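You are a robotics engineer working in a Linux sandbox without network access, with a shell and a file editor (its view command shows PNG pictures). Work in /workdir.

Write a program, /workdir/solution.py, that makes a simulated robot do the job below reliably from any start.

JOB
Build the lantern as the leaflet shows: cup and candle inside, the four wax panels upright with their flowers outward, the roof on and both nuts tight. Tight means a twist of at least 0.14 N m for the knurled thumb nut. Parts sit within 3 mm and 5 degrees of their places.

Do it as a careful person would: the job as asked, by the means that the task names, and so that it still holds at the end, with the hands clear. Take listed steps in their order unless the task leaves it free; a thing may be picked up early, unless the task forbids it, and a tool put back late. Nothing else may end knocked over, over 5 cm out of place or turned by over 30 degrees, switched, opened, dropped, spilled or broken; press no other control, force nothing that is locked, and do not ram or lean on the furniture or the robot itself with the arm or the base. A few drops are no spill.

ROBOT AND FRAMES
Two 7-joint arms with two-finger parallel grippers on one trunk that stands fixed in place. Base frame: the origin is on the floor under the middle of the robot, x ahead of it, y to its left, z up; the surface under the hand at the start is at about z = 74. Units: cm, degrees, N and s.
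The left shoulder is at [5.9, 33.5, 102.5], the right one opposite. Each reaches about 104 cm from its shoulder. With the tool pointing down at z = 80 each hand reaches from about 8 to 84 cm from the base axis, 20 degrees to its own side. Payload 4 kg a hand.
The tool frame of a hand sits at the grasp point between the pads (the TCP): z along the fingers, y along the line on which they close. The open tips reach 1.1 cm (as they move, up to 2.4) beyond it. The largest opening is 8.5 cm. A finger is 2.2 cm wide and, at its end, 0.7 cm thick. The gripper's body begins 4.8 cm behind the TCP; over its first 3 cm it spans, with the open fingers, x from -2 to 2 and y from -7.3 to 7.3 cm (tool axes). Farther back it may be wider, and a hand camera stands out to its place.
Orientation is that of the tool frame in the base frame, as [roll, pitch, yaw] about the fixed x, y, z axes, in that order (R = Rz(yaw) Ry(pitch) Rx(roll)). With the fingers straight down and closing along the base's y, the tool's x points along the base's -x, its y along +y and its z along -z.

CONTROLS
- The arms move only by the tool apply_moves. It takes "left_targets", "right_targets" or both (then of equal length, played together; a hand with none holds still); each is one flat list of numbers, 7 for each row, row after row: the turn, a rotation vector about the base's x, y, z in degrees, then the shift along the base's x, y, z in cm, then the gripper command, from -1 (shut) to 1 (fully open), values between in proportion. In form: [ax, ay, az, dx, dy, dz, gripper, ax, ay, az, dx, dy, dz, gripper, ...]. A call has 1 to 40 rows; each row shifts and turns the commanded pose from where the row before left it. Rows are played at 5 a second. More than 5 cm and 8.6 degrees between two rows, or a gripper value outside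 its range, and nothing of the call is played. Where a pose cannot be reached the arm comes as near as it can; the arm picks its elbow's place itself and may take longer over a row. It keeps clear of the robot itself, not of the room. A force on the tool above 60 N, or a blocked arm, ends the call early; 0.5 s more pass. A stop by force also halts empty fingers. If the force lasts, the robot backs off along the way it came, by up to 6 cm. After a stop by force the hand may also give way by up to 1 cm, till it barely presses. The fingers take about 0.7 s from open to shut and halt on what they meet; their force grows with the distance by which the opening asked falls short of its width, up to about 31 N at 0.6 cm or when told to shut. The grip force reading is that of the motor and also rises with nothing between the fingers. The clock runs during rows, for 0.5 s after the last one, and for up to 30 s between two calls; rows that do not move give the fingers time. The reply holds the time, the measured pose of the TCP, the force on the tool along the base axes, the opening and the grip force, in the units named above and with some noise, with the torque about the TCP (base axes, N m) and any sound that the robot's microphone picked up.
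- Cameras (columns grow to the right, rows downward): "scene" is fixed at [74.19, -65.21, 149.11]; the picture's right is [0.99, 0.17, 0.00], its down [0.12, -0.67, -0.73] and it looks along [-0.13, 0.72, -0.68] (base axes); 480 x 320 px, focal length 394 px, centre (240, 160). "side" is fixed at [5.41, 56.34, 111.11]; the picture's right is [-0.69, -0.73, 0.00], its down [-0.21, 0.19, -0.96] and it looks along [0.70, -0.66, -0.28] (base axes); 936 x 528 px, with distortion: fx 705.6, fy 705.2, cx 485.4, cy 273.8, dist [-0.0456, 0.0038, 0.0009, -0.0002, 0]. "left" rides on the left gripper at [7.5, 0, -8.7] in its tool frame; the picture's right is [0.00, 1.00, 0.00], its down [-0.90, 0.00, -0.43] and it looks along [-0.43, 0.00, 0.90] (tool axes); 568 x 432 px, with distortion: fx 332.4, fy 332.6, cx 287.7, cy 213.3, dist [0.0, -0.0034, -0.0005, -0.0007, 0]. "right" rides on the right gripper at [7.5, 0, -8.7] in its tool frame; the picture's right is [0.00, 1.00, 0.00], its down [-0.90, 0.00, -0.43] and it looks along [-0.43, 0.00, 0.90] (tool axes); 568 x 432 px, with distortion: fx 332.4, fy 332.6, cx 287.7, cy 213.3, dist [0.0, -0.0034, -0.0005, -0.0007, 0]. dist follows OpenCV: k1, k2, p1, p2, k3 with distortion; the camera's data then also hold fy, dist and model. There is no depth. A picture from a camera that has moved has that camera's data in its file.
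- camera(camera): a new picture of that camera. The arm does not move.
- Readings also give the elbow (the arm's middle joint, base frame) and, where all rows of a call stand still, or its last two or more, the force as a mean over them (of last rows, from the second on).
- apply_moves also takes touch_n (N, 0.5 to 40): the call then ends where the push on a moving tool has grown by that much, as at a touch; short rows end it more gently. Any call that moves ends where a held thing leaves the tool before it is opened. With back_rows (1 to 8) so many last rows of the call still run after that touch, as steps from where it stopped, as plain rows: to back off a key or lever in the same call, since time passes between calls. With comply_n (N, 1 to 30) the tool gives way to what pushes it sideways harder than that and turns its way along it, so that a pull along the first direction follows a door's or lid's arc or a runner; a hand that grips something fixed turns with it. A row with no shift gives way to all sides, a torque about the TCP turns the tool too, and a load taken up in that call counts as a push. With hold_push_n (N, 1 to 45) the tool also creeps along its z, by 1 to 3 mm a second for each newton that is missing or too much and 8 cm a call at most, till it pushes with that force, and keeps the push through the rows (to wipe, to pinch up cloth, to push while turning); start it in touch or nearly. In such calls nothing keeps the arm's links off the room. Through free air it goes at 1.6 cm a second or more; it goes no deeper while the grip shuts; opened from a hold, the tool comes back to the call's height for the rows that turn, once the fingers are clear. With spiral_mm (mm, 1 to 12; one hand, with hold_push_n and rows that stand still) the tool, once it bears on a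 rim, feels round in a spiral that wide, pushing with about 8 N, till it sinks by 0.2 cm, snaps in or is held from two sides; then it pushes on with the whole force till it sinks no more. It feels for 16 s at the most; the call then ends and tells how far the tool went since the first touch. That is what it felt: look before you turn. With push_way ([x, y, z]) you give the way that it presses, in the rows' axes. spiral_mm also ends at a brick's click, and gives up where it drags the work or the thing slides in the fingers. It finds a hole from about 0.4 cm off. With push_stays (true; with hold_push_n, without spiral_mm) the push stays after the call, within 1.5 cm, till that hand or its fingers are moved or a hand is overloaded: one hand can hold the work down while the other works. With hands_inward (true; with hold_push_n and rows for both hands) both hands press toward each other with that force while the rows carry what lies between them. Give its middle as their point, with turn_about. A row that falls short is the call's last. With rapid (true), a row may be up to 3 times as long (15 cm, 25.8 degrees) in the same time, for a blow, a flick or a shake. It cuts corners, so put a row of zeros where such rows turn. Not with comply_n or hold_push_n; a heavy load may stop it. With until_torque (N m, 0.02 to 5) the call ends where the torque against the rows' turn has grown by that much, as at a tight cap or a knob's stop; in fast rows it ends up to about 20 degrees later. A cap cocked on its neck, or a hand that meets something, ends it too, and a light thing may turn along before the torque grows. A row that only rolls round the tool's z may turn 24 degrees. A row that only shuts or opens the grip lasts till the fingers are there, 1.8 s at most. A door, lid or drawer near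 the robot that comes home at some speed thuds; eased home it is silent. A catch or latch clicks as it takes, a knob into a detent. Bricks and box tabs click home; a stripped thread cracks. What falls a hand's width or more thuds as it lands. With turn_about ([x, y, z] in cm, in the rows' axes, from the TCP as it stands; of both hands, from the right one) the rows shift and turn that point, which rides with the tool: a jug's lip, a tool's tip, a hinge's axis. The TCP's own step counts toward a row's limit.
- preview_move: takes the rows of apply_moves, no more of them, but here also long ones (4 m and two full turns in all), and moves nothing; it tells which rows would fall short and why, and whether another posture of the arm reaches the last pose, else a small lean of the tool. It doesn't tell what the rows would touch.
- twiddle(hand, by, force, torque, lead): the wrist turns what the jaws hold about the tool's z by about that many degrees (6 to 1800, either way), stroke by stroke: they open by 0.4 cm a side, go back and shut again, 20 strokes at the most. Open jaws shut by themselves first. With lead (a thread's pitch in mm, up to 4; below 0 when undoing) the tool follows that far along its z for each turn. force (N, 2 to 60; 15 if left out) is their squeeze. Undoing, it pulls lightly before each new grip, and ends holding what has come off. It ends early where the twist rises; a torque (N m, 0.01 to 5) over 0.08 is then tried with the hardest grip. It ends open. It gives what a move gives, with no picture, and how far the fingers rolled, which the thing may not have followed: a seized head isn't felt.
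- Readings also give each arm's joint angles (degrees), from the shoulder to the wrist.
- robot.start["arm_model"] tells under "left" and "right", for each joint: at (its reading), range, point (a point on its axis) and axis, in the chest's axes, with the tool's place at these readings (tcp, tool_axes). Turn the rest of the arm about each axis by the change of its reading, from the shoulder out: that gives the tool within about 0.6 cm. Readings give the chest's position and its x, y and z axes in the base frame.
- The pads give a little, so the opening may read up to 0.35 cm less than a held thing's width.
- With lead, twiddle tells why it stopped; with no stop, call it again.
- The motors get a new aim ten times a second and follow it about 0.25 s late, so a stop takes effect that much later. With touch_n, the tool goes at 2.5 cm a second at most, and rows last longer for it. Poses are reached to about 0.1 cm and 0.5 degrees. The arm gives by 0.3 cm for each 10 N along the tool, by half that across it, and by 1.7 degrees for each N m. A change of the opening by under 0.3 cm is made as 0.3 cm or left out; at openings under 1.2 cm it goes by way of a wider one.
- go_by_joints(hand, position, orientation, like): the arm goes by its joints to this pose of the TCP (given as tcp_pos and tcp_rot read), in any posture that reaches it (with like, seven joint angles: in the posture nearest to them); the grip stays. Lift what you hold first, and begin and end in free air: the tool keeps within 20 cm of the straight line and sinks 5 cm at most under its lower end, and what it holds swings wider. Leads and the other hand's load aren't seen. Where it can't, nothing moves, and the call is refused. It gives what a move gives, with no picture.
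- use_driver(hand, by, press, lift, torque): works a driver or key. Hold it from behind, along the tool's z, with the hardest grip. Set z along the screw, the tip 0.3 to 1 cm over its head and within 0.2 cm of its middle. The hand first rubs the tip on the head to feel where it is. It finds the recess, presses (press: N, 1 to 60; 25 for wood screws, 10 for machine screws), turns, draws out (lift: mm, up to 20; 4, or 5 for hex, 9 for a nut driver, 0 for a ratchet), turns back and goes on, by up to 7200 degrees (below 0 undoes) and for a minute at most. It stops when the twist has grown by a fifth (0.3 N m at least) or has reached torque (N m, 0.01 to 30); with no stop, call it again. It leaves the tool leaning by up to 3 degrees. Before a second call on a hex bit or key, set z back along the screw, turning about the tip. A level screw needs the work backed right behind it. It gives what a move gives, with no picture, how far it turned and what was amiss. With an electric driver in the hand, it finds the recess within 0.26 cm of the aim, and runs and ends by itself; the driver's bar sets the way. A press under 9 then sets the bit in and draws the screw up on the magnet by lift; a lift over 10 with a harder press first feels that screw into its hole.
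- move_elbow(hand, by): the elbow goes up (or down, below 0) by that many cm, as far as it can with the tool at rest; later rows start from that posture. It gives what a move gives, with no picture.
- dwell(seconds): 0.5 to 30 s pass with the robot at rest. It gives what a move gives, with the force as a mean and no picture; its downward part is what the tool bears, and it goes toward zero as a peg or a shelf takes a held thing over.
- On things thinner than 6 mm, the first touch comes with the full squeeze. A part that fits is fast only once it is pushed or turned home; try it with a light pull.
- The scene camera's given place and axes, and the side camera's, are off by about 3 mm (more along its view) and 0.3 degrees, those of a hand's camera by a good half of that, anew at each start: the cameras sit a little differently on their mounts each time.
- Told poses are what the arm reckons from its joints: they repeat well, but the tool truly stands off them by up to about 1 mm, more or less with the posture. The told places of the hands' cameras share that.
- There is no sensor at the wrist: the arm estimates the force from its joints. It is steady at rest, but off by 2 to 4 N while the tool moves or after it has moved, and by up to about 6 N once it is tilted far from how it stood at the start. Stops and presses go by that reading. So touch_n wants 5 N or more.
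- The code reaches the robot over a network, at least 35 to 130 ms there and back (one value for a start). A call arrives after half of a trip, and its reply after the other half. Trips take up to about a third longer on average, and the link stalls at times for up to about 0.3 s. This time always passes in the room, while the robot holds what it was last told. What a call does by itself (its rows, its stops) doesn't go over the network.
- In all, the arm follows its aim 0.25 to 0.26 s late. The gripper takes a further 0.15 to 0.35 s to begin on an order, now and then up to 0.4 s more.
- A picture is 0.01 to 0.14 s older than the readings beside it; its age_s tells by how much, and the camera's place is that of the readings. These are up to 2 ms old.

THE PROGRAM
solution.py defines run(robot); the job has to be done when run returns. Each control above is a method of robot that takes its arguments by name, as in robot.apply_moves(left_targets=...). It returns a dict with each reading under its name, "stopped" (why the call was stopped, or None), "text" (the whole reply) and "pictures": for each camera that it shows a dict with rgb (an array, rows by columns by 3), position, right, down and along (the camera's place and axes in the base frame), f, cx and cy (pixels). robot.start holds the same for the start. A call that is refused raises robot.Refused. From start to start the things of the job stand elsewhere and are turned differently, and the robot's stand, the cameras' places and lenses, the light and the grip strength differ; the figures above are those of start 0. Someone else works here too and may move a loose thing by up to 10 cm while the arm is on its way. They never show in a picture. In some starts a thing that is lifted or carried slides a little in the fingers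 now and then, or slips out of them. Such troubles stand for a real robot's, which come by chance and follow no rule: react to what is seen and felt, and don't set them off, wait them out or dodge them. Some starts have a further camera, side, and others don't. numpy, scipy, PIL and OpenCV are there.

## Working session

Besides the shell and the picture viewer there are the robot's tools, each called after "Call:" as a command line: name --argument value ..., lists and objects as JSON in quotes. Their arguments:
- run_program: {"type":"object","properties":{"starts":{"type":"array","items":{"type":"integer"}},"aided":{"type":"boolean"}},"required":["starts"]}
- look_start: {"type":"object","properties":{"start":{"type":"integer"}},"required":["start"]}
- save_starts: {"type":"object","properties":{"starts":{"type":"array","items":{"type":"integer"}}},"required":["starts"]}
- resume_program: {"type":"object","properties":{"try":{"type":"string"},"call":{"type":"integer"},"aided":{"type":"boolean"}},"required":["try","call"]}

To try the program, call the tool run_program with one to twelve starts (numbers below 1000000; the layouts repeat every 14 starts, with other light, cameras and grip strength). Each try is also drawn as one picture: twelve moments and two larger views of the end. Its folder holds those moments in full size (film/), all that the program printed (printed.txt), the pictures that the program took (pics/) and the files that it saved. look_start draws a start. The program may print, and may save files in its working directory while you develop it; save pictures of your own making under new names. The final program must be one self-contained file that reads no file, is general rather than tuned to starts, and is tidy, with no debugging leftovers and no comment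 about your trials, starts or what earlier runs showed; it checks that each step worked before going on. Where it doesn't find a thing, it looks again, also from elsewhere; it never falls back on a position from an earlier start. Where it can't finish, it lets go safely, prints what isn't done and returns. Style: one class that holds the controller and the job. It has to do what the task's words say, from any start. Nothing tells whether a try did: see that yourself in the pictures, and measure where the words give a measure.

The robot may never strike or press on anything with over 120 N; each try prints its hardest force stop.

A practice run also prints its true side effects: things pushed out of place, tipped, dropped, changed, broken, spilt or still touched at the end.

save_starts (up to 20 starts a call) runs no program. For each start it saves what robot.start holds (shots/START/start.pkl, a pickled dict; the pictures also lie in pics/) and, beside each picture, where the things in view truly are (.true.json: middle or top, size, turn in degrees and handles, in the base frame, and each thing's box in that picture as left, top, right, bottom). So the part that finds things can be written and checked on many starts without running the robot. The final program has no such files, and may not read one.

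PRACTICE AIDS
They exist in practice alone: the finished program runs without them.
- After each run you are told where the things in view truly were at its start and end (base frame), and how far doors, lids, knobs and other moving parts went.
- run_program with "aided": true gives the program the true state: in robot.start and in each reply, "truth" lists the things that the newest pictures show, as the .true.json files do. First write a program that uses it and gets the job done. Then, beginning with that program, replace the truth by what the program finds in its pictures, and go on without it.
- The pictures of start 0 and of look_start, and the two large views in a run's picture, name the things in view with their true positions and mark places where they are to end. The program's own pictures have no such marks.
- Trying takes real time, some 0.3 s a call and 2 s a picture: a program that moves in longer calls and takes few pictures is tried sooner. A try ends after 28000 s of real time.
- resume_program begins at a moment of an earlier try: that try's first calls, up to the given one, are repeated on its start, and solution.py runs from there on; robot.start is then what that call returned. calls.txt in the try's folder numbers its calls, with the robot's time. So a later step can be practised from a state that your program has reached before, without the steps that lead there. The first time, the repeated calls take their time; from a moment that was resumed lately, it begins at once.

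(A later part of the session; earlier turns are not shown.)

```bash
cd /workdir && sed -n 330,650p src/a_vision.py; cat dev/harness.py; cat dev/exp_drop.py
```

```text
# ---------------------------------------------------------------- pictures

def ramp(value, low, high):
    return np.clip((value - low) / (high - low), 0, 1)


def tones(rgb):
    """Lightness, yellowness and redness, in which the stuffs differ whatever the shade."""
    log = np.log(np.maximum(rgb, 0) + 12)
    red, green, blue = np.moveaxis(log, -1, 0)
    return np.stack([log.mean(-1), np.minimum(red + green - 2 * blue, 1.0), np.minimum(2 * (red - green), 1.0)], -1)


TONES = tones(COLOURS)


def balanced(rgb):
    """The picture scaled so that the table, its bluest wide area, has the usual colour."""
    rgb = rgb.astype(np.float32)
    pixels = cv2.blur(rgb, (5, 5))[::4, ::4].reshape(-1, 3)
    pixels = pixels[pixels[:, 2] > 0.6 * np.percentile(pixels[:, 2], 80)]
    blueness = (pixels[:, 2] - pixels[:, 0]) / (pixels[:, 2] + pixels[:, 0] + 1)
    table = np.median(pixels[blueness >= np.percentile(blueness, 65)], 0)
    return rgb * (COLOURS[TABLE] / np.maximum(table, 1))


def colour_maps(rgb):
    """For each colour name, how well each pixel fits it, from 0 to 1."""
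    red, green, blue = np.moveaxis(cv2.GaussianBlur(rgb, (0, 0), 0.6), -1, 0)
    light = (red + green + blue) / COLOURS[TABLE].sum()
    warmth = (red - blue) / (red + blue + 20)
    yellow = (green - blue) / (green + blue + 20)
    free = ramp(light, 0.4, 0.52) * ramp(-warmth, 0.05, 0.1)
    warm, gold, dim = ramp(yellow, 0.06, 0.16), ramp(yellow, 0.24, 0.38), ramp(-light, -0.7, -0.52)
    pale = ramp(light, 0.6, 0.8) * ramp(warmth, -0.08, -0.03) * ramp(-warmth, -0.24, -0.17)
    return {'free': free, 'solid': 1 - free, 'warm': warm, 'pale': pale, 'not pale': 1 - pale, 'gold': gold,
            'timber': np.maximum(warm, pale), 'blue': ramp(-warmth, 0.12, 0.165),
            'dark': dim * ramp(-warmth, -0.2, -0.1) * (1 - free),
            'red': ramp((red - green) / (red + green + 20), 0.15, 0.3) * ramp(-yellow, -0.08, 0.0)}


def make_view(picture, tool, mount, opening):
    """A hand camera's picture with its pose; mount corrects the camera's nominal place on the tool."""
    rgb = balanced(picture['rgb'])
    return Record(rgb=rgb, tones=tones(rgb), maps=None, screens=[], T=tool @ CAMERA @ mount, tool=tool,
                  opening=opening, focal=np.array([picture['f'], picture.get('fy', picture['f'])]),
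                  centre=np.array([picture['cx'], picture['cy']]) - 0.5, lens=picture.get('dist', np.zeros(5)))


def altered(view, **changes):
    return Record(**{**vars(view), 'maps': None, **changes})


def hand_in(view):
    return moved(joined(pads_shape(view.opening), links_shape(view.opening)), view.tool)


def project(view, points):
    local = (points - view.T[:3, 3]) @ view.T[:3, :3]
    depth = np.maximum(local[..., 2], 1e-3)
    x, y = np.clip(local[..., 0] / depth, -3, 3), np.clip(local[..., 1] / depth, -3, 3)
    k1, k2, p1, p2 = view.lens[:4]
    r2 = np.minimum(x * x + y * y, 2)
    scale = 1 + k1 * r2 + k2 * r2 * r2
    return np.stack([x * scale + 2 * p1 * x * y + p2 * (r2 + 2 * x * x),
                     y * scale + 2 * p2 * x * y + p1 * (r2 + 2 * y * y)], -1) * view.focal + view.centre


def sample(image, pixels):
    """The image's values at a two-dimensional array of pixel places; zero outside."""
    return cv2.remap(image, pixels.astype(np.float32), None, cv2.INTER_LINEAR)


def maps_of(view):
    """The view's colour maps, blanked where the hand or a screening shape hides the table; 'seen' marks the rest."""
    if view.maps is None:
        height, width = view.rgb.shape[:2]
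        columns, rows = np.meshgrid(np.arange(2, width, 4), np.arange(2, height, 4))
        rays = np.c_[(np.c_[columns.ravel(), rows.ravel()] - view.centre) / view.focal, np.ones(rows.size)]
        ways = [cast(shape, view.T[:3, 3], put(view.T, rays))[0] for shape in (hand_in(view), *view.screens)]
        clear = np.isinf(ways).all(0).reshape(rows.shape)
        seen = cv2.erode(cv2.resize(clear.astype(np.float32), (width, height)), np.ones((9, 9), np.uint8))
        view.maps = {name: fits * seen for name, fits in colour_maps(view.rgb).items()}
        view.maps['seen'] = seen
    return view.maps


def floor_grid(centre, span, step):
    """A square grid of points on the table."""
    axis = np.arange(-round(span / step), round(span / step) + 1) * step
    return np.stack(np.meshgrid(centre[0] + axis, centre[1] + axis, [TABLE_Z], indexing='ij'), -1)[:, :, 0]


def evidence(views, colour, points):
    """How well points fit a colour: free space needs one view that sees the table, a solid needs them all."""
    pixels = [project(view, points) for view in views]
    fits = np.array([sample(maps_of(view)[colour], at) for view, at in zip(views, pixels)])
    seen = np.sum([sample(maps_of(view)['seen'], at) for view, at in zip(views, pixels)], 0)
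    unseen = np.maximum(1 - seen, 0)
    return (fits.max(0) if colour == 'free' else fits.sum(0) / np.maximum(seen, 1)) + 0.35 * unseen


def likeness(views, kind, T):
    """How well a thing's own colours show where it would be in this pose, from 0 to 1."""
    return min((evidence(views, colour, put(T, at_height(points, z))[None]).mean()
                for colour, z, points in KINDS[kind].probes if colour != 'free'), default=0.0)


def table_outline(views):
    """The lines (x, y, offset) that bound the largest stretch of blue table in the views."""
    grid = floor_grid(WORK_MIDDLE, WORK_SPAN, 0.5)
    blue = cv2.blur(evidence(views, 'blue', grid), (3, 3)) > 0.55
    labels, _ = label(binary_opening(blue, np.ones((5, 5))))
    return ConvexHull(grid[labels == 1 + np.bincount(labels.ravel())[1:].argmax()][:, :2]).equations


def search(views, kind, centre, span, step=0.4, rest=pose()):
    """The likeliest places around a centre of a kind of thing that rests so, as (score, pose), the best first."""
    probes = [(colour, put(rest, at_height(points, z))) for colour, z, points in KINDS[kind].probes]
    border = int(max(norm(points[:, :2], axis=1).max() for _, points in probes) / step) + 2
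    grid = floor_grid(centre, span + border * step, step)
    layers = [evidence(views, colour, grid + points[0, 2] * UP).astype(np.float32) for colour, points in probes]
    size = len(grid) - 2 * border
    best, best_yaw = np.zeros((size, size)), np.zeros((size, size))
    for yaw in np.arange(0, KINDS[kind].period or 1, 3 if kind == 'leaflet' else 5):
        score = 1.0
        for layer, (_, points) in zip(layers, probes):
            cells = np.round(put(pose(turn=yaw * UP), points)[:, :2] / step).astype(int) + border
            score = score * (0.02 + sum(layer[i:i + size, j:j + size] for i, j in cells) / len(cells))
        best_yaw[score > best] = yaw
        best = np.maximum(best, score)
    best = cv2.GaussianBlur(best, (0, 0), 0.7) ** (1 / len(probes))
    places = grid[border:-border, border:-border]
    found = []
    for _ in range(5):
        cell = np.unravel_index(best.argmax(), best.shape)
        found.append((best[cell], pose(places[cell], best_yaw[cell] * UP) @ rest))
        best[norm(places - places[cell], axis=2) < max(2.0, 0.6 * KINDS[kind].radius)] = 0
    return found


def outline(view, shape, around):
    """Visible points on the shape's edges where two stuffs meet in the picture."""
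    eye = view.T[:3, 3]
    start, end, normal_a, normal_b = shape.edges.transpose(1, 0, 2)
    front_a, front_b = np.sum((eye - start) * normal_a, 1) > 0, np.sum((eye - start) * normal_b, 1) > 0
    shown = (front_a != front_b) | (front_a & (np.sum(normal_a * normal_b, 1) < 0.7))
    start, end = start[shown], end[shown]
    lengths = norm(project(view, start) - project(view, end), axis=1)
    counts = np.clip(np.round(lengths / 3), lengths > 0.5, 100).astype(int)
    edge = np.repeat(np.arange(len(counts)), counts)
    share = (np.arange(len(edge)) - np.repeat(np.cumsum(counts) - counts, counts) + 0.5) / counts[edge]
    points = start[edge] + (end - start)[edge] * share[:, None]
    across = np.cross((end - start)[edge], points - eye)
    across *= (norm(points - eye, axis=1) / norm(across, axis=1) / view.focal[0])[:, None]
    scene = joined(shape, *around)
    pixels = project(view, points)
    keep = np.all((pixels > 5) & (pixels < np.array(view.rgb.shape[1::-1]) - 6), 1)
    keep[keep] = cast(scene, eye, points[keep])[0] > 0.998
    points, across, pixels = points[keep], across[keep], pixels[keep]
    far_a, a, b, far_b = [cast(scene, eye, points + k * across)[1] for k in (-2.5, -0.05, 0.05, 2.5)]
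    keep = (a == far_a) & (b == far_b) & (a != b) & (a != UNKNOWN) & (b != UNKNOWN)
    keep &= norm(TONES[a] - TONES[b], axis=1) > 0.6
    normals = project(view, points + across) - pixels
    normals /= norm(normals, axis=1)[:, None]
    return Record(points=points[keep], pixels=pixels[keep], normals=normals[keep],
                  contrast=(TONES[b] - TONES[a])[keep])


def find_edges(view, line, reach):
    """For each outline point the nearest fitting edge in the picture, and whether there is one."""
    if not len(line.points):
        return line.pixels, np.zeros(0, bool)
    pitch = 0.25
    offsets = np.arange(-reach - 3, reach + 3.01, pitch)
    pixels = line.pixels[:, None] + offsets[:, None] * line.normals[:, None]
    index = np.arange(len(pixels))

    def slope(profiles, direction):
        along = np.einsum('ijk,ik->ij', profiles, direction) / (np.sum(direction ** 2, 1)[:, None] + 1e-6)
        return gaussian_filter1d(along, 0.7 / pitch, axis=1, order=1, mode='nearest') / pitch

    rough = slope(sample(view.tones, pixels), line.contrast)
    peaks = (rough >= np.roll(rough, 1, 1)) & (rough >= np.roll(rough, -1, 1)) & (np.abs(offsets) <= reach)
    strength = rough * peaks * (1 - 0.4 * (offsets / reach) ** 2)
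    peak = np.clip(strength.argmax(1), 8, len(offsets) - 9)
    colours = sample(view.rgb, pixels)
    fine = slope(colours, colours[index, peak + 7] - colours[index, peak - 7])
    top = np.where(np.abs(offsets - offsets[peak, None]) <= 1, fine, -np.inf).argmax(1)
    before, at, after = fine[index, top - 1], fine[index, top], fine[index, top + 1]
    shift = offsets[top] + pitch * np.clip(0.5 * (before - after) / np.minimum(before - 2 * at + after, -1e-9), -1, 1)
    return line.pixels + shift[:, None] * line.normals, strength.max(1) > 0.06


def align(trace, slack, reaches):
    """Finds the small motions (shift, turn) that lay outlines on the edges in their pictures.

    trace(*motions) lists (view, outline, locate), where locate(*other_motions) gives the outline's pixels.
    slack holds, for each motion, the expected sizes of its six components. Returns the motions as poses,
    the share of the outline that lies on edges, and the number of outline points.
    """
    def motions(x):
        return [pose(part[:3], part[3:]) for part in x.reshape(-1, 6)]

    slack = np.maximum(np.ravel(slack), 1e-4)
    x, units, support, count = np.zeros(len(slack)), np.eye(len(slack)), 0.0, 0
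    for reach in reaches:
        marks = [(line, locate, *find_edges(view, line, reach)) for view, line, locate in trace(*motions(x))]
        count = sum(len(line.points) for line, *_ in marks)
        if count < 8:
            return motions(x), 0.0, count

        def misses(x):
            tried = motions(x)
            return np.concatenate([np.sum((locate(*tried) - edges) * line.normals, 1)[found]
                                   for line, locate, edges, found in marks])

        miss = misses(x)
        change = np.stack([(misses(x + 1e-3 * unit) - miss) / 1e-3 for unit in units], 1) * slack
        for _ in range(4):
            weighted = change.T / (1 + (miss / (0.25 * reach)) ** 2) / max(0.25 * reach, 0.8) ** 2
            x = x - slack * np.linalg.solve(weighted @ change + units, weighted @ miss + x / slack)
            miss = misses(x)
        support = np.sum(np.exp(-miss ** 2 / 2)) / count
    return motions(x), support, count


def fit(views, shape, T, slack, around=(), pivot=None, reaches=(12, 6, 3, 2)):
    """Refines a shape's pose. slack is in the axes of pivot (the pose itself if left out)."""
    pivot = T if pivot is None else pivot
    local = inv(pivot) @ T

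    def trace(motion):
        for view in views:
            line = outline(view, moved(shape, pivot @ motion @ local), [hand_in(view), *around])
            points = put(inv(pivot @ motion), line.points)
            yield view, line, lambda other, v=view, p=points: project(v, put(pivot @ other, p))

    (motion,), support, count = align(trace, [slack], reaches)
    return Record(T=pivot @ motion @ local, support=support, count=count)


def best_fit(views, shape, starts, slack, around, pivot=None):
    matches = [fit(views, shape, T, slack, around, pivot) for T in starts]
    return max(matches, key=lambda match: match.support * min(match.count, 30))


def fit_propped(views, shape, T, around):
    """The fit of a flat thing near this pose that rests with one edge on something low."""
    level = pose((*T[:2, 3], TABLE_Z), bearing(T[:3, 0]) * UP)
    starts = [level @ pose(0.8 * UP, 8 * toward(angle)) for angle in range(0, 360, 45)]
    return best_fit(views, shape, starts, (0.7, 0.7, 0.5, 4, 4, 3), around)


def fit_posture(views, kind, place, around):
    """Whether a part near this place stands or how it has fallen, as its kind and its fit."""
    ranked = []
    for posture in (kind, *FALLEN[kind]):
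        shape, period = KINDS[posture].shape, KINDS[posture].period
        for yaw in range(0, period or 1, 30):
            match = fit(views, shape, pose(place, yaw * UP), (1, 1, 0, 0, 0, 15 * (period > 0)), around)
            mark = likeness(views, posture, match.T) if posture != kind else 0
            ranked.append((match.support + max(mark - 0.3, 0), posture, match))
    return max(ranked, key=itemgetter(0))[1:]


def fit_mount(views, shape, T, slack, around=()):
    """How a camera truly sits on its hand, from views of a shape whose own pose has this slack."""
    def trace(mount, motion):
        for view in views:
            line = outline(altered(view, T=view.T @ mount), moved(shape, T @ motion), [hand_in(view), *around])
            points = put(inv(T @ motion), line.points)
            yield view, line, lambda a, b, v=view, p=points: project(v, put(v.T @ inv(a) @ inv(v.T) @ T @ b, p))

    (mount, motion), support, _ = align(trace, [(0.2, 0.2, 0.3, 0.25, 0.25, 0.25), slack], (14, 8, 4, 2, 2))
    return Record(mount=mount, T=T @ motion, support=support)


def panel_slide(view, T):
    """How far a held panel is below this pose. Seen edge-on, it ends at the first step in colour past the pads."""
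    corners = put(inv(view.tool) @ T, [(x, 0, PANEL_HEIGHT) for x in (-PANEL_HALF, PANEL_HALF)])
    x, _, depth = min(corners, key=itemgetter(0))
    depths = tip_reach(view.opening) - np.arange(0.6, 3.3, 0.02)
    strip = np.stack(np.meshgrid(x, np.linspace(-0.15, 0.15, 9), depths), -1)[:, 0]
    profile = tones(sample(view.rgb, project(view, put(view.tool, strip))).mean(0)) * [0.5, 3, 0.5]
    steps = norm(gaussian_filter1d(profile, 4.5, 0, 1, mode='nearest'), axis=1)
    clear = np.flatnonzero(steps > 0.028)
    return depths[clear[0] + steps[clear[0]:clear[0] + 20].argmax()] - depth if len(clear) else 0.0


def flower_share(views, T, side, around):
    """How much of a panel's face (side is -1 or 1 along its y) is coloured, and how many pixels show it."""
    xs, zs = np.meshgrid(np.linspace(-2.8, 2.8, 15), np.linspace(3.6, 6.2, 8))
    points = put(T, np.c_[xs.ravel(), np.full(xs.size, 0.26 * side), zs.ravel()])
    coloured = area = 0.0
    for view in views:
        eye = view.T[:3, 3]
        rays = eye - points
        facing = side * rays @ T[:3, 1] / norm(rays, axis=1)
        pixels = project(view, points)[None]
        shown = (facing > 0.2) & (sample(maps_of(view)['seen'], pixels)[0] > 0.9)
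        shown &= cast(joined(*around), eye, points)[0] > 0.99
        weight = shown * 0.15 * facing * (view.focal[0] / norm(rays, axis=1)) ** 2
        red, green, blue = np.log(sample(view.rgb, pixels)[0] + 12).T
        coloured += weight @ ((red - green > 0.2) | (blue - green > 0.15))
        area += weight.sum()
    return coloured / max(area, 1), area


def spot_contrast(view, points, inner, outer):
    """For each point of a level face, how much the colour within inner differs from the ring at outer."""
    def colours(radius):
        ring = points[:, None] + at_height(circle(radius, count=8), 0)
        return sample(view.rgb, project(view, ring))

    seen = sample(maps_of(view)['seen'], project(view, points)[None])[0] > 0.9
    return seen * norm(colours(inner).mean(1) - np.median(colours(outer), 1), axis=1)


# ---- dev harness (not part of the final program)
import pickle, traceback, time as _time
np.set_printoptions(suppress=True, linewidth=200, precision=2)
_LOG = open('log.txt', 'w'); _VIEWS = []; _B = [None]; _N = [0]
_SH={'lantern frame':'frame','candle cup':'cup','votive candle':'candle','flower wax panel':'panel','lantern roof':'roof','knurled thumb nut':'nut','slotted panel block':'block','lantern leaflet':'leaflet'}
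def _w(*a):
    print(*a, file=_LOG); _LOG.flush()
def _f(a):
    if isinstance(a, np.ndarray) and a.shape == (4, 4):
        return f'<{a[:3,3]} y{bearing(a[:3,0]):.1f} t{min(tilt_of(a),180-tilt_of(a)):.1f}>'
    if isinstance(a, Record): return 'rec'
    if isinstance(a, (list, tuple)) and a and isinstance(a[0], Record): return f'{len(a)} recs'
    if isinstance(a, float): return f'{a:.2f}'
    if callable(a): return 'fn'
    return str(a)
_fit0 = fit
def fit(views, shape, T, slack, *a, **k):
    r = _fit0(views, shape, T, slack, *a, **k)
    kind = next((n for n, q in KINDS.items() if q.shape is shape), 'other')
    _w(f'      fit {kind} sup {r.support:.2f} n {r.count} d {r.T[:3,3]-T[:3,3]} r {turn_of(r.T@inv(T))} -> {_f(r.T)}')
    return r
_fm0 = fit_mount
def fit_mount(*a):
    r = _fm0(*a); _w(f'      mount sup {r.support:.2f} {r.mount[:3,3]} {turn_of(r.mount)} frame {_f(r.T)}'); return r
class _Robot:
    def __init__(s, robot): s._r = robot; s.start = robot.start
    def __getattr__(s, name):
        f = getattr(s._r, name)
        if not callable(f) or name == 'Refused': return f
        def g(**k):
            r = f(**k); _N[0] += 1
            if name == 'camera':
                b = _B[0]; tr = r.get('truth') or []
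                tr = tr['things'] if isinstance(tr, dict) else tr
                _VIEWS.append(dict(hand=k['camera'], picture=r['pictures'][k['camera']], readings={q: v for q, v in b.readings.items() if q not in ('pictures', 'truth')},
                                   things={n: b.where(n) for n in b.things}, carriers={n: t.carrier for n, t in b.things.items()}, mount=dict(b.mount), truth=tr, call=_N[0]))
                _w(f'    #{_N[0]} VIEW {len(_VIEWS)-1}', ' '.join(f"{_SH.get(t['name'])}{t['centre']}y{t['yaw']:.0f}" + (f"t{t['tilt']}" if t.get('tilt') else '') for t in tr))
            else:
                h = k.get('hand') or ('left' if 'left_targets' in k else 'right')
                n = len(k.get(h + '_targets', [])) // 7
                if h + '_tcp_pos' in r:
                    _w(f"    #{_N[0]} {name[:5]} {h[0]} n{n} t{r['clock']} p{r[h+'_tcp_pos']} r{r[h+'_tcp_rot']} F{r[h+'_wrist_force']} w{r[h+'_gripper_width']} g{r[h+'_gripper_force']} J3,7 {r[h+'_joint angles'][2]},{r[h+'_joint angles'][6]}", 'TOUCH' if 'as was asked' in (r['stopped'] or '') else (r['stopped'] or '')[:250], f"L{_f(_B[0].where(_B[0].load(h)) if 0 else pose(r[h+'_tcp_pos'], Rotation.from_euler('xyz', r[h+'_tcp_rot'], degrees=True).as_rotvec(degrees=True)) @ _B[0].things[_B[0].load(h)].local)}" if _B[0].load(h) else '')
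                extra = [l for l in r['text'].split('\n') if not l.startswith(('left_', 'right_', 'clock', 'chest', 'stopped in row', 'left joints', 'right joints'))]
                if extra: _w('        TEXT', ' | '.join(extra)[:900])
            return r
        return g
def _trace(name):
    f = getattr(LanternBuilder, name)
    def g(self, *a, **k):
        _w(f'  > {name}', *[_f(x) for x in a])
        try: r = f(self, *a, **k)
        except Trouble as e:
            _w(f'  ! {name}: {e}'); raise
        if r is not None and not isinstance(r, (list, Record)): _w(f'  < {name}', _f(r))
        return r
    setattr(LanternBuilder, name, g)
for _n in ('survey', 'pick', 'shift', 'seat', 'install', 'let_go', 'tighten', 'ready_frame', 'calibrate', 'put_back', 'inspect', 'set_down', 'tip', 'find_dropped', 'find_toppled_panel', 'pass_on'):
    if hasattr(LanternBuilder, _n): _trace(_n)
ROUNDS = 14
_ps0 = panel_slide
def panel_slide(*a):
    r = _ps0(*a); _w(f'      slide {r:.2f}'); return r
_fs0 = flower_share
def flower_share(*a):
    r = _fs0(*a); _w(f'      flowers side {a[2]} {r[0]:.2f} area {r[1]:.0f}'); return r
_insp = LanternBuilder.inspect
def _inspect(self, hand, name, seat):
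    try: _insp(self, hand, name, seat)
    finally:
        if name in self.things:
            er = inv(seat) @ self.things[name].local; c = KINDS[kind_of(name)].height / 2 * UP
            _w(f'  INSPECT {name} {put(er, c) - c} {turn_of(er)}')
LanternBuilder.inspect = _inspect
def _verdict(robot):
    seen = {}
    for cam in ('scene',):
        tr = robot.camera(camera=cam).get('truth') or []
        tr = tr['things'] if isinstance(tr, dict) else tr
    _w('FINAL', ' '.join(f"{_SH.get(t['name'])}{t['centre']}y{t['yaw']:.0f}" + (f"t{t['tilt']}" if t.get('tilt') else '') for t in tr))
def run(robot):
    b = _B[0] = LanternBuilder(_Robot(robot)); t = _time.process_time()
    try: b.build()
    except Exception:
        _w(traceback.format_exc()); print(traceback.format_exc()[-400:])
    _verdict(robot)
    _w('END', b.done, 'cpu', _time.process_time() - t, {n: _f(b.where(n)) for n in b.things})
    for v in _VIEWS:
        v['picture'] = dict(v['picture']); v['picture']['rgb'] = cv2.imencode('.png', v['picture']['rgb'])[1]
    pickle.dump(_VIEWS, open('views.pkl', 'wb'))
_fp0 = fit_posture
def fit_posture(*a):
    global fit
    f = fit; fit = _fit0
    try: r = _fp0(*a)
    finally: fit = f
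    _w(f'      POSTURE {r[0]} sup {r[1].support:.2f} {_f(r[1].T)}'); return r
_fp1 = LanternBuilder.fit_parts
def _guard(name):
    f = getattr(LanternBuilder, name)
    def g(self, *a):
        try: return f(self, *a)
        except Trouble: raise
        except Exception:
            _w('UNEXPECTED', traceback.format_exc()); raise
    setattr(LanternBuilder, name, g)
for _n in ('fit_parts', 'survey', 'ready_frame', 'empty_hands'): _guard(_n)


# dev: panels are let slip on purpose on their way to the frame
STEPS = (PANELS,); ROUNDS = 14
_seat0 = LanternBuilder.seat; _dropped = []
def _seat(self, hand, carrier, seat):
    if carrier == 'frame' and len(self.done) in (0, 2) and len(self.done) not in _dropped:
        _dropped.append(len(self.done))
        rng = np.random.default_rng(int(abs(self.readings['left_joint angles'][0] * 1000 + self.readings['clock'] * 10)))
        name = self.load(hand); start = self.tool(hand)
        goal = raised(self.where(carrier) @ seat @ inv(self.things[name].local), rise_over('panel', seat))
        up = raised(start, goal[2, 3] - start[2, 3])
        joint = self.readings[hand + '_joint angles'][6] * (1 if hand == 'right' else -1)
        rows = self.rows(hand, straight(start, up, 2.5), straight(up, goal, 3.5, self.swing(hand, up, goal, joint)))
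        k = int(rng.integers(3, 6)); rows = rows[:k + 3]
        for r in rows[k:]: r[6] = 2 * 1.3 / FULL_OPENING - 1
        _w(f'  DROP {name} row {k}')
        self.note_foot(name); del self.things[name]
        self.order('apply_moves', **{hand + '_targets': [float(x) for r in rows for x in r]})
        self.finger_order[hand] = 2 * 1.3 / FULL_OPENING - 1
        self.order('dwell', seconds=1.0)
        raise Trouble('dropped on purpose')
    _seat0(self, hand, carrier, seat)
LanternBuilder.seat = _seat
```

```bash
cd /workdir && cat dev/rv.py dev/t_tp.py dev/lg.sh dev/summ.py; for s in 0 2 9 12; do echo == $s; grep -n -E "DROP|> find_toppled|^  ! |> tip" runs/045_start$s/log.txt | cut -c1-150 | head -30; done
```

```text
"""helpers to replay logged views"""
import sys,pickle,json,glob; sys.path.insert(0,'/workdir/dev')
import sol as S
from sol import *
from PIL import Image
np.set_printoptions(suppress=True,linewidth=170,precision=3)
def load(run):
    d=sorted(glob.glob(f'/workdir/runs/{run}*'))[0]
    V=pickle.load(open(d+'/views.pkl','rb'))
    for e in V: e['picture']['rgb']=cv2.imdecode(e['picture']['rgb'],1)
    return V
def tool(e):
    h=e['hand']; T=pose(e['readings'][h+'_tcp_pos']); T[:3,:3]=Rotation.from_euler('xyz',e['readings'][h+'_tcp_rot'],degrees=True).as_matrix(); return T
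def view(e,mount=None):
    return make_view(e['picture'],tool(e),e['mount'].get(e['hand'],np.eye(4)) if mount is None else mount,e['readings'][e['hand']+'_gripper_width'])
def shapes(e,*but): return [moved(KINDS[kind_of(n)].shape,T) for n,T in e['things'].items() if n not in but]
def overlay(v,items,z=2,gain=1.0):
    im=cv2.resize(np.clip(v.rgb*gain,0,255).astype(np.uint8),None,fx=z,fy=z,interpolation=cv2.INTER_CUBIC)
    for shape,around in items:
        l=outline(v,shape,around); e,f=find_edges(v,l,2)
        for p,q,ok in zip(l.pixels,e,f):
            cv2.circle(im,tuple(np.round(((p+.5)*z-.5)*16).astype(int)),16,(0,255,0) if ok and norm(p-q)<.8 else (255,0,0),-1,cv2.LINE_AA,4)
    return im
def crop(im,c,z,w,h):
    u,v=(np.array(c)*z).astype(int); im=np.pad(im,((h,h),(w,w),(0,0))); u=np.clip(u,0,im.shape[1]-2*w); v=np.clip(v,0,im.shape[0]-2*h)
    return im[v+h-h//2:v+h+h//2,u+w-w//2:u+w+w//2]
def sheet(ims,nc,fn='/tmp/a.png',w=1500):
    while len(ims)%nc: ims.append(np.zeros_like(ims[0]))
    im=Image.fromarray(np.vstack([np.hstack(ims[i:i+nc]) for i in range(0,len(ims),nc)]))
    if im.width>w: im=im.resize((w,im.height*w//im.width),Image.LANCZOS)
    im.save(fn)
def raw(V,idx,nc=3,w=1500):
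    ims=[]
    for i in idx:
        im=V[i]['picture']['rgb'].copy(); cv2.putText(im,str(i),(4,22),0,.8,(255,255,0),2); ims.append(im)
    sheet(ims,nc,w=w)
if __name__=='__main__':
    raw(load(sys.argv[1]),[int(a) for a in sys.argv[2].split(',')],int(sys.argv[3]) if len(sys.argv)>3 else 3)
from rv import *
V=load(sys.argv[1]); ims=[]
for i in map(int,sys.argv[2].split(',')):
    e=V[i]; v=view(e); n=next((n for n in e['things'] if 'toppled' in n or e['carriers'][n] in HANDS),None)
    items=[(moved(KINDS[kind_of(n)].shape,e['things'][n]),[hand_in(v),*shapes(e,n)])] if n else []
    im=overlay(v,items,1); cv2.putText(im,str(i),(4,22),0,.8,(255,255,0),2); ims.append(im)
sheet(ims,int(sys.argv[3]) if len(sys.argv)>3 else 3,w=1400)
#!/bin/sh
# lg.sh RUNPREFIX  : compact log
sed -e 's/\(VIEW [0-9]*\) .*/\1/' -e 's/  */ /g' -e 's/, /,/g' /workdir/runs/$1*/log.txt
import sys,glob,re
for d in sorted(sum([glob.glob(f'/workdir/runs/{a}*') for a in sys.argv[1:]],[])):
    L=open(d+'/log.txt').read().split('\n'); out=[]; cur=None; low=[]
    for i,l in enumerate(L):
        if l.startswith('  > seat'): cur=[prev,0,None]; out.append(cur)
        if l.startswith('  > pick'): prev=l.split()[3][:4]+l.split()[2][0].upper()
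        if l.startswith('  > shift'): out.append(['SHIFT-'+l.split()[2][:4],-1,None])
        if l.startswith('  > survey'): out.append(['SURVEY',-1,None]); cur=None
        if l.startswith('  > let_go') or l.startswith('  > tighten'): cur=None
        if cur and 'VIEW' in l: cur[1]+=1
        m=re.search(r'L<\[ *\S+ +\S+ +(\S+) *\]',l)
        if cur and m: cur[2]=m.group(1)
        m=re.search(r'fit (\w+) sup (\S+) n (\d+)',l)
        if m and float(m.group(2))<0.6 and not any('VIEW' not in q and 'fit' not in q for q in []): low.append(f'{m.group(1)[:4]}{m.group(2)}')
        if l.startswith('  ! ') and not L[i-1].startswith('  ! '): out.append(['!!'+l[4:70],-1,None])
        if 'heard' in l: out.append(['HEARD'+l.split('heard:')[1][:12],-1,None])
    print(d.split('/')[-1],' '.join(a+(f'x{n}' if n>1 else '')+(f'@{z[1:]}' if z else '') for a,n,z in out),'| low:',*low[:12])
== 0
142:  DROP panel 1 row 5
145:  ! install: dropped on purpose
189:  > find_toppled_panel 4 recs panel 4
256:  > find_toppled_panel 10 recs panel 4
387:  ! pick: the fingers missed the panel 1
388:  ! install: the fingers missed the panel 1
426:  > find_toppled_panel 4 recs panel 4
483:  > find_toppled_panel 10 recs panel 4
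522:  ! pick: the fingers missed the panel 1
523:  ! install: the fingers missed the panel 1
561:  > find_toppled_panel 4 recs panel 4
618:  > find_toppled_panel 10 recs panel 4
657:  ! pick: the fingers missed the panel 1
658:  ! install: the fingers missed the panel 1
697:  > find_toppled_panel 4 recs panel 4
754:  > find_toppled_panel 10 recs panel 4
793:  ! pick: the fingers missed the panel 1
794:  ! install: the fingers missed the panel 1
832:  > find_toppled_panel 4 recs panel 4
889:  > find_toppled_panel 10 recs panel 4
928:  ! pick: the fingers missed the panel 1
929:  ! install: the fingers missed the panel 1
968:  > find_toppled_panel 4 recs panel 4
1004:  DROP panel 1 row 3
1007:  ! install: dropped on purpose
1045:  > find_toppled_panel 4 recs panel 4
1109:  > tip toppled panel 4
1162:  > find_toppled_panel 4 recs panel 4
1179:  > tip toppled panel 4
== 2
82:  DROP panel 3 row 5
85:  ! install: dropped on purpose
129:  > find_toppled_panel 4 recs panel 4
196:  > find_toppled_panel 10 recs panel 4
326:  DROP panel 2 row 5
330:  ! install: dropped on purpose
369:  > find_toppled_panel 4 recs panel 4
426:  > find_toppled_panel 10 recs panel 2
448:  > find_toppled_panel 10 recs panel 4
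464:  > tip toppled panel 2
466:  ! shift: there is no way to put the toppled panel 2 where it is needed
467:  ! tip: there is no way to put the toppled panel 2 where it is needed
505:  > find_toppled_panel 4 recs panel 4
562:  > find_toppled_panel 10 recs panel 2
584:  > find_toppled_panel 10 recs panel 4
601:  ! pass_on: the panel 2 was not found
639:  > find_toppled_panel 4 recs panel 4
696:  > find_toppled_panel 10 recs panel 2
718:  > find_toppled_panel 10 recs panel 4
735:  ! pass_on: the panel 2 was not found
773:  > find_toppled_panel 4 recs panel 4
830:  > find_toppled_panel 10 recs panel 2
852:  > find_toppled_panel 10 recs panel 4
869:  ! pass_on: the panel 2 was not found
== 9
103:  DROP panel 1 row 5
106:  ! install: dropped on purpose
150:  > find_toppled_panel 4 recs panel 4
217:  > find_toppled_panel 10 recs panel 4
352:  ! pick: the fingers missed the panel 1
353:  ! install: the fingers missed the panel 1
392:  > find_toppled_panel 4 recs panel 4
449:  > find_toppled_panel 10 recs panel 4
488:  ! pick: the fingers missed the panel 1
489:  ! install: the fingers missed the panel 1
528:  > find_toppled_panel 4 recs panel 4
585:  > find_toppled_panel 10 recs panel 4
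626:  ! pick: the fingers missed the panel 1
627:  ! install: the fingers missed the panel 1
665:  > find_toppled_panel 4 recs panel 4
722:  > find_toppled_panel 10 recs panel 4
763:  ! pick: the fingers missed the panel 1
764:  ! install: the fingers missed the panel 1
802:  > find_toppled_panel 4 recs panel 4
859:  > find_toppled_panel 10 recs panel 4
898:  ! pick: the fingers missed the panel 1
899:  ! install: the fingers missed the panel 1
937:  > find_toppled_panel 4 recs panel 4
994:  > find_toppled_panel 10 recs panel 4
1035:  ! pick: the fingers missed the panel 1
1036:  ! install: the fingers missed the panel 1
1074:  > find_toppled_panel 4 recs panel 4
1110:  DROP panel 1 row 4
1113:  ! install: dropped on purpose
1139:  > find_toppled_panel 4 recs panel 1
== 12
143:  DROP panel 4 row 4
146:  ! install: dropped on purpose
337:  DROP panel 3 row 5
340:  ! install: dropped on purpose
379:  > find_toppled_panel 4 recs panel 3
436:  > find_toppled_panel 10 recs panel 3
500:  > tip toppled panel 3
502:  ! shift: there is no way to put the toppled panel 3 where it is needed
503:  ! tip: there is no way to put the toppled panel 3 where it is needed
538:  > find_toppled_panel 4 recs panel 3
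555:  > tip toppled panel 3
557:  ! shift: there is no way to put the toppled panel 3 where it is needed
558:  ! tip: there is no way to put the toppled panel 3 where it is needed
593:  > find_toppled_panel 4 recs panel 3
610:  > tip toppled panel 3
612:  ! shift: there is no way to put the toppled panel 3 where it is needed
613:  ! tip: there is no way to put the toppled panel 3 where it is needed
648:  > find_toppled_panel 4 recs panel 3
665:  > tip toppled panel 3
667:  ! shift: there is no way to put the toppled panel 3 where it is needed
668:  ! tip: there is no way to put the toppled panel 3 where it is needed
```

```bash
cd /workdir && cat dev/mkresume.py; cat dev/exp_resume.py | head -30; for s in 0 2 9; do echo == $s; dev/lg.sh 045_start$s | grep -n -A4 -m1 "DROP" | cut -c1-200; grep -m1 -A400 "DROP" runs/045_start$s/log.txt | grep VIEW | head -9 | tail -4 | cut -c1-400; done
```

```text
"""mkresume.py RUN VIEW -> dev/exp_resume.py : builder state at a logged view, for resume_program"""
from rv import *
run,k=sys.argv[1],int(sys.argv[2]); e=load(run)[k]; n=int(run.split('start')[1])%14
st=pickle.load(open(f'/workdir/shots/{n}/start.pkl','rb'))
L=lambda T:np.round(T,5).tolist()
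things={a:L(T) for a,T in e['things'].items()}
open('/workdir/dev/exp_resume.py','w').write(f'''

_init0 = LanternBuilder.__init__
def _init(self, robot):
    robot.start = {{'chest position': {st['chest position']}, 'arm_model': {st['arm_model']}, **robot.start}}
    _init0(self, robot)
    things, carriers = {things}, {e['carriers']}
    for n in sorted(things, key=lambda n: carriers[n] is not None): self.record(n, np.array(things[n]), carriers[n])
    self.mount = {{h: np.array(T) for h, T in { {h:L(T) for h,T in e['mount'].items()} }.items()}}
    self.calibrated = self.crew(self.where('frame'))
    self.done = [n for step in STEPS for n in step if carriers.get(n) == 'frame']
    self.origin = {{kind_of(n): Record(carrier=None, local=pose()) for n in self.done + self.next_parts()}}
    self.finger_order = {{h: 2 * self.opening(h) / FULL_OPENING - 1.01 for h in HANDS}}
    self.finger_order = {{h: float(np.clip(v, -1, 0.99)) for h, v in self.finger_order.items()}}
LanternBuilder.__init__ = _init
''')
print(e['call'],e['carriers'])


_init0 = LanternBuilder.__init__
def _init(self, robot):
    robot.start = {'chest position': [0.0, -0.01, 102.49], 'arm_model': {'left': {'at': [-9.02, 28.7, -43.71, 77.3, 19.58, 81.57, 146.03], 'range': [[-175.0, 175.0], [-126.0, 126.0], [-175.0, 175.0], [2.0, 145.0], [-175.0, 175.0], [-117.0, 117.0], [-175.0, 175.0]], 'point': [[6.0, 33.0, -12.84], [5.92, 33.53, 0.0], [15.8, 35.74, 18.45], [25.47, 36.81, 37.12], [42.26, 24.79, 34.29], [50.95, 18.92, 32.74], [50.95, 18.89, 16.0]], 'axis': [[0.0, 0.0, -1.0], [-0.1568, 0.9876, 0.0], [0.4744, 0.0753, 0.8771], [0.4853, 0.8089, -0.3319], [0.8208, -0.5523, -0.1458], [0.5582, 0.8297, -0.0004], [0.0005, -0.0008, -1.0]], 'slides': [False, False, False, False, False, False, False], 'tcp': [50.95,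 18.88, 1.79], 'tool_axes': [[-1.0, -0.0006, -0.0005], [-0.0006, 1.0, -0.0008], [0.0005, -0.0008, -1.0]]}, 'right': {'at': [-20.96, 16.05, -55.4, 84.93, 13.19, 85.81, 145.62], 'range': [[-175.0, 175.0], [-126.0, 126.0], [-175.0, 175.0], [2.0, 145.0], [-175.0, 175.0], [-117.0, 117.0], [-175.0, 175.0]], 'point': [[6.0, -33.0, -12.84], [5.81, -33.5, 0.0], [11.01, -36.18, 20.22], [16.1, -37.74, 40.58], [32.93, -25.5, 39.24], [41.65, -19.53, 38.48], [41.66, -19.5, 21.73]], 'axis': [[0.0, 0.0, 1.0], [0.3577, 0.9338, 0.0], [-0.2582, 0.0989, -0.961], [-0.5356, 0.8132, 0.2276], [-0.8237, -0.5625, 0.0714], [-0.5639, 0.8258, 0.0001], [-0.0013, -0.001, 1.0]], 'slides': [False, False, False, False, False, False, False], 'tcp': [41.68, -19.48, 7.53], 'tool_axes': [[-1.0, 0.0009, -0.0013], [0.0009, 1.0, 0.001], [0.0013, 0.001, -1.0]]}}, **robot.start}
    _init0(self, robot)
    things, carriers = {'frame': [[-0.96285, 0.27005, -0.0, 60.22143], [-0.27005, -0.96285, 0.0, -3.64138], [-0.0, 0.0, 1.0, 74.00001], [0.0, 0.0, 0.0, 1.0]], 'cup': [[0.96285, -0.27005, -0.0, 60.22143], [0.27005, 0.96285, 0.0, -3.64138], [0.0, -0.0, 1.0, 74.90001], [0.0, 0.0, 0.0, 1.0]], 'candle': [[0.96285, -0.27005, -0.0, 60.22143], [0.27005, 0.96285, 0.0, -3.64138], [0.0, -0.0, 1.0, 75.10001], [0.0, 0.0, 0.0, 1.0]], 'panel 3': [[0.27005, 0.96285, -0.0, 55.9849], [-0.96285, 0.27005, 0.0, -4.8296], [0.0, 0.0, 1.0, 75.40001], [0.0, 0.0, 0.0, 1.0]], 'panel 4': [[-0.96285, 0.27005, -0.0, 59.03321], [-0.27005, -0.96285, 0.0, 0.59514], [-0.0, 0.0, 1.0, 75.40001], [0.0, 0.0, 0.0, 1.0]], 'panel 2': [[0.96285, -0.27005, -0.0, 61.40965], [0.27005, 0.96285, 0.0, -7.87791], [0.0, -0.0, 1.0, 75.40001], [0.0, 0.0, 0.0, 1.0]], 'panel 1': [[-0.27005, -0.96285, -0.0, 64.45795], [0.96285, -0.27005, 0.0, -2.45316], [-0.0, -0.0, 1.0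, 75.40001], [0.0, 0.0, 0.0, 1.0]], 'leaflet': [[0.74314, 0.66913, 0.0, 80.4], [-0.66913, 0.74314, 0.0, 2.8], [0.0, 0.0, 1.0, 74.0], [0.0, 0.0, 0.0, 1.0]], 'block': [[-0.46778, -0.88385, -0.0, 48.35452], [0.88385, -0.46778, -0.0, 8.4237], [0.0, -0.0, 1.0, 74.0], [0.0, 0.0, 0.0, 1.0]], 'roof': [[-0.96285, 0.27005, -0.0, 60.22143], [-0.27005, -0.96285, 0.0, -3.64138], [-0.0, 0.0, 1.0, 82.70001], [0.0, 0.0, 0.0, 1.0]], 'nut 2': [[-0.96285, 0.27005, -0.0, 57.03456], [-0.27005, -0.96285, 0.0, -9.3127], [-0.0, 0.0, 1.0, 83.00001], [0.0, 0.0, 0.0, 1.0]]}, {'frame': None, 'cup': 'frame', 'candle': 'frame', 'panel 3': 'frame', 'panel 4': 'frame', 'panel 2': 'frame', 'panel 1': 'frame', 'leaflet': None, 'block': None, 'roof': 'frame', 'nut 2': 'frame'}
    for n in sorted(things, key=lambda n: carriers[n] is not None): self.record(n, np.array(things[n]), carriers[n])
    self.mount = {h: np.array(T) for h, T in {'left': [[1.0, 0.00292, -0.00076, -0.05993], [-0.00293, 0.99999, -0.00207, 0.1286], [0.00076, 0.00207, 1.0, 0.48119], [0.0, 0.0, 0.0, 1.0]], 'right': [[0.99999, 0.00179, -0.0042, 0.08864], [-0.00179, 1.0, -0.00034, 0.02445], [0.0042, 0.00035, 0.99999, -0.39861], [0.0, 0.0, 0.0, 1.0]]}.items()}
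    self.calibrated = self.crew(self.where('frame'))
    self.done = [n for step in STEPS for n in step if carriers.get(n) == 'frame']
    self.origin = {kind_of(n): Record(carrier=None, local=pose()) for n in self.done + self.next_parts()}
    self.finger_order = {h: 2 * self.opening(h) / FULL_OPENING - 1.01 for h in HANDS}
    self.finger_order = {h: float(np.clip(v, -1, 0.99)) for h, v in self.finger_order.items()}
LanternBuilder.__init__ = _init
== 0
142: DROP panel 1 row 5
143- #64 apply l n8 t140.7 p[59.22,16.8,91.7] r[-179.6,0.0,-40.6] F[0.5,1.8,-1.2] w1.28 g0.1 J3,7 -14.1,16.2 
144- #65 dwell r n0 t142.3 p[46.88,-33.41,104.07] r[180.0,0.1,0.1] F[-0.7,-0.5,0.7] w8.53 g0.1 J3,7 2.4,1.5 
145- ! install: dropped on purpose
146- > survey
    #81 VIEW 25 frame[60.7, 6.6, 79.0]y-132 cup[64.6, -17.5, 75.1]y61 candle[71.1, -21.2, 76.7]y-114 panel[51.1, 16.0, 78.2]y-40 panel[54.1, 19.6, 78.2]y-40 panel[57.0, 23.1, 78.2]y-40t6 panel[59.8, 21.2, 79.6]y-40t6 roof[83.4, -9.5, 76.3]y-53 nut[59.7, -4.6, 74.8]y74 nut[79.6, 0.6, 74.8]y-45 block[55.7, 21.5, 75.0]y-40 leaflet[80.9, 29.8, 87.3]y-40
    #83 VIEW 26 frame[60.7, 6.6, 79.0]y-132 cup[64.6, -17.5, 75.1]y61 candle[71.1, -21.2, 76.7]y-114 panel[51.1, 16.0, 78.2]y-40 panel[54.1, 19.6, 78.2]y-40 panel[57.0, 23.1, 78.2]y-40t6 panel[59.8, 21.2, 79.6]y-40t6 roof[83.4, -9.5, 76.3]y-53 nut[59.7, -4.6, 74.8]y74 nut[79.6, 0.6, 74.8]y-45 block[55.7, 21.5, 75.0]y-40 leaflet[80.9, 29.8, 87.3]y-40
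    #85 VIEW 27 frame[60.7, 6.6, 79.0]y-132 cup[64.6, -17.5, 75.1]y61 candle[71.1, -21.2, 76.7]y-114 panel[51.1, 16.0, 78.2]y-40 panel[54.1, 19.6, 78.2]y-40 panel[57.0, 23.1, 78.2]y-40t6 panel[59.8, 21.2, 79.6]y-40t6 roof[83.4, -9.5, 76.3]y-53 nut[59.7, -4.6, 74.8]y74 nut[79.6, 0.6, 74.8]y-45 block[55.7, 21.5, 75.0]y-40
    #87 VIEW 28 frame[60.7, 6.6, 79.0]y-132 cup[64.6, -17.5, 75.1]y61 candle[71.1, -21.2, 76.7]y-114 panel[51.1, 16.0, 78.2]y-40 panel[54.1, 19.6, 78.2]y-40 panel[57.0, 23.1, 78.2]y-40t6 panel[59.8, 21.2, 79.6]y-40t6 roof[83.4, -9.5, 76.3]y-53 nut[59.7, -4.6, 74.8]y74 nut[79.6, 0.6, 74.8]y-45 leaflet[80.9, 29.8, 87.3]y-40 block[55.7, 21.5, 75.0]y-40
== 2
82: DROP panel 3 row 5
83- #37 apply l n8 t86.9 p[50.25,-0.09,91.73] r[-179.7,0.0,-43.0] F[-0.5,0.7,-1.1] w1.29 g0.0 J3,7 -10.3,0.8 
84- #38 dwell r n0 t88.5 p[46.95,-33.59,104.03] r[-179.9,-0.1,0.1] F[-2.0,0.2,3.1] w8.5 g0.0 J3,7 -4.2,0.2 
85- ! install: dropped on purpose
86- > survey
    #54 VIEW 17 frame[56.0, 0.9, 79.0]y135 cup[62.3, 18.0, 75.1]y93 candle[54.0, -15.1, 76.7]y150 panel[39.8, 2.4, 78.2]y-39 panel[45.7, 3.9, 79.5]y-43t4 panel[45.8, 9.9, 78.2]y-39 panel[48.8, 13.7, 78.2]y-39 roof[70.8, -4.2, 76.3]y-139 nut[59.5, 26.9, 74.8]y136 nut[65.1, 5.2, 74.8]y59 block[44.3, 8.0, 75.0]y-39
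    #56 VIEW 18 frame[56.0, 0.9, 79.0]y135 cup[62.3, 18.0, 75.1]y93 candle[54.0, -15.1, 76.7]y150 panel[39.8, 2.4, 78.2]y-39 panel[45.7, 3.9, 79.5]y-43t4 panel[45.8, 9.9, 78.2]y-39 panel[48.8, 13.7, 78.2]y-39 roof[70.8, -4.2, 76.3]y-139 nut[59.5, 26.9, 74.8]y136 nut[65.1, 5.2, 74.8]y59 block[44.3, 8.0, 75.0]y-39
    #58 VIEW 19 frame[56.0, 0.9, 79.0]y135 cup[62.3, 18.0, 75.1]y93 candle[54.0, -15.1, 76.7]y150 panel[39.8, 2.4, 78.2]y-39 panel[45.7, 3.9, 79.5]y-43t4 panel[45.8, 9.9, 78.2]y-39 panel[48.8, 13.7, 78.2]y-39 roof[70.8, -4.2, 76.3]y-139 nut[59.5, 26.9, 74.8]y136 nut[65.1, 5.2, 74.8]y59 block[44.3, 8.0, 75.0]y-39
    #60 VIEW 20 frame[56.0, 0.9, 79.0]y135 cup[62.3, 18.0, 75.1]y93 candle[54.0, -15.1, 76.7]y150 panel[39.8, 2.4, 78.2]y-39 panel[45.7, 3.9, 79.5]y-43t4 panel[45.8, 9.9, 78.2]y-39 panel[48.8, 13.7, 78.2]y-39 roof[70.8, -4.2, 76.3]y-139 nut[59.5, 26.9, 74.8]y136 nut[65.1, 5.2, 74.8]y59 leaflet[89.9, 16.9, 87.3]y-41 block[44.3, 8.0, 75.0]y-39
== 9
103: DROP panel 1 row 5
104- #52 apply l n8 t108.8 p[48.34,6.07,91.72] r[-179.9,0.2,-66.0] F[-0.6,-0.6,-1.0] w1.27 g0.0 J3,7 -16.0,25.2 
105- #53 dwell r n0 t110.4 p[47.0,-33.55,104.02] r[-179.7,-0.1,-0.1] F[-2.1,-0.1,-0.2] w8.53 g0.1 J3,7 0.6,1.3 
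106- ! install: dropped on purpose
107- > survey
    #69 VIEW 19 frame[44.3, -6.8, 79.0]y-145 cup[59.9, -6.6, 75.1]y62 candle[63.1, 6.4, 76.7]y1 panel[39.1, 11.1, 78.2]y-73 panel[43.7, 12.5, 78.2]y-73 panel[48.1, 13.8, 78.2]y-73t4 panel[50.0, 9.8, 79.6]y-70t5 roof[74.9, -14.1, 76.3]y-110 nut[64.9, -0.5, 74.8]y128 nut[54.4, -3.7, 74.8]y168 block[46.0, 13.2, 75.0]y-73 leaflet[80.1, 18.0, 87.3]y-39
    #71 VIEW 20 frame[44.3, -6.8, 79.0]y-145 cup[59.9, -6.6, 75.1]y62 candle[63.1, 6.4, 76.7]y1 panel[39.1, 11.1, 78.2]y-73 panel[43.7, 12.5, 78.2]y-73 panel[48.1, 13.8, 78.2]y-73t4 panel[50.0, 9.8, 79.6]y-70t5 roof[74.9, -14.1, 76.3]y-110 nut[64.9, -0.5, 74.8]y128 nut[54.4, -3.7, 74.8]y168 block[46.0, 13.2, 75.0]y-73 leaflet[80.1, 18.0, 87.3]y-39
    #73 VIEW 21 frame[44.3, -6.8, 79.0]y-145 cup[59.9, -6.6, 75.1]y62 candle[63.1, 6.4, 76.7]y1 panel[39.1, 11.1, 78.2]y-73 panel[43.7, 12.5, 78.2]y-73 panel[48.1, 13.8, 78.2]y-73t4 panel[50.0, 9.8, 79.6]y-70t5 roof[74.9, -14.1, 76.3]y-110 nut[64.9, -0.5, 74.8]y128 nut[54.4, -3.7, 74.8]y168 block[46.0, 13.2, 75.0]y-73
    #75 VIEW 22 frame[44.3, -6.8, 79.0]y-145 cup[59.9, -6.6, 75.1]y62 candle[63.1, 6.4, 76.7]y1 panel[39.1, 11.1, 78.2]y-73 panel[43.7, 12.5, 78.2]y-73 panel[48.1, 13.8, 78.2]y-73t4 panel[50.0, 9.8, 79.6]y-70t5 roof[74.9, -14.1, 76.3]y-110 nut[64.9, -0.5, 74.8]y128 nut[54.4, -3.7, 74.8]y168 leaflet[80.1, 18.0, 87.3]y-39 block[46.0, 13.2, 75.0]y-73
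```

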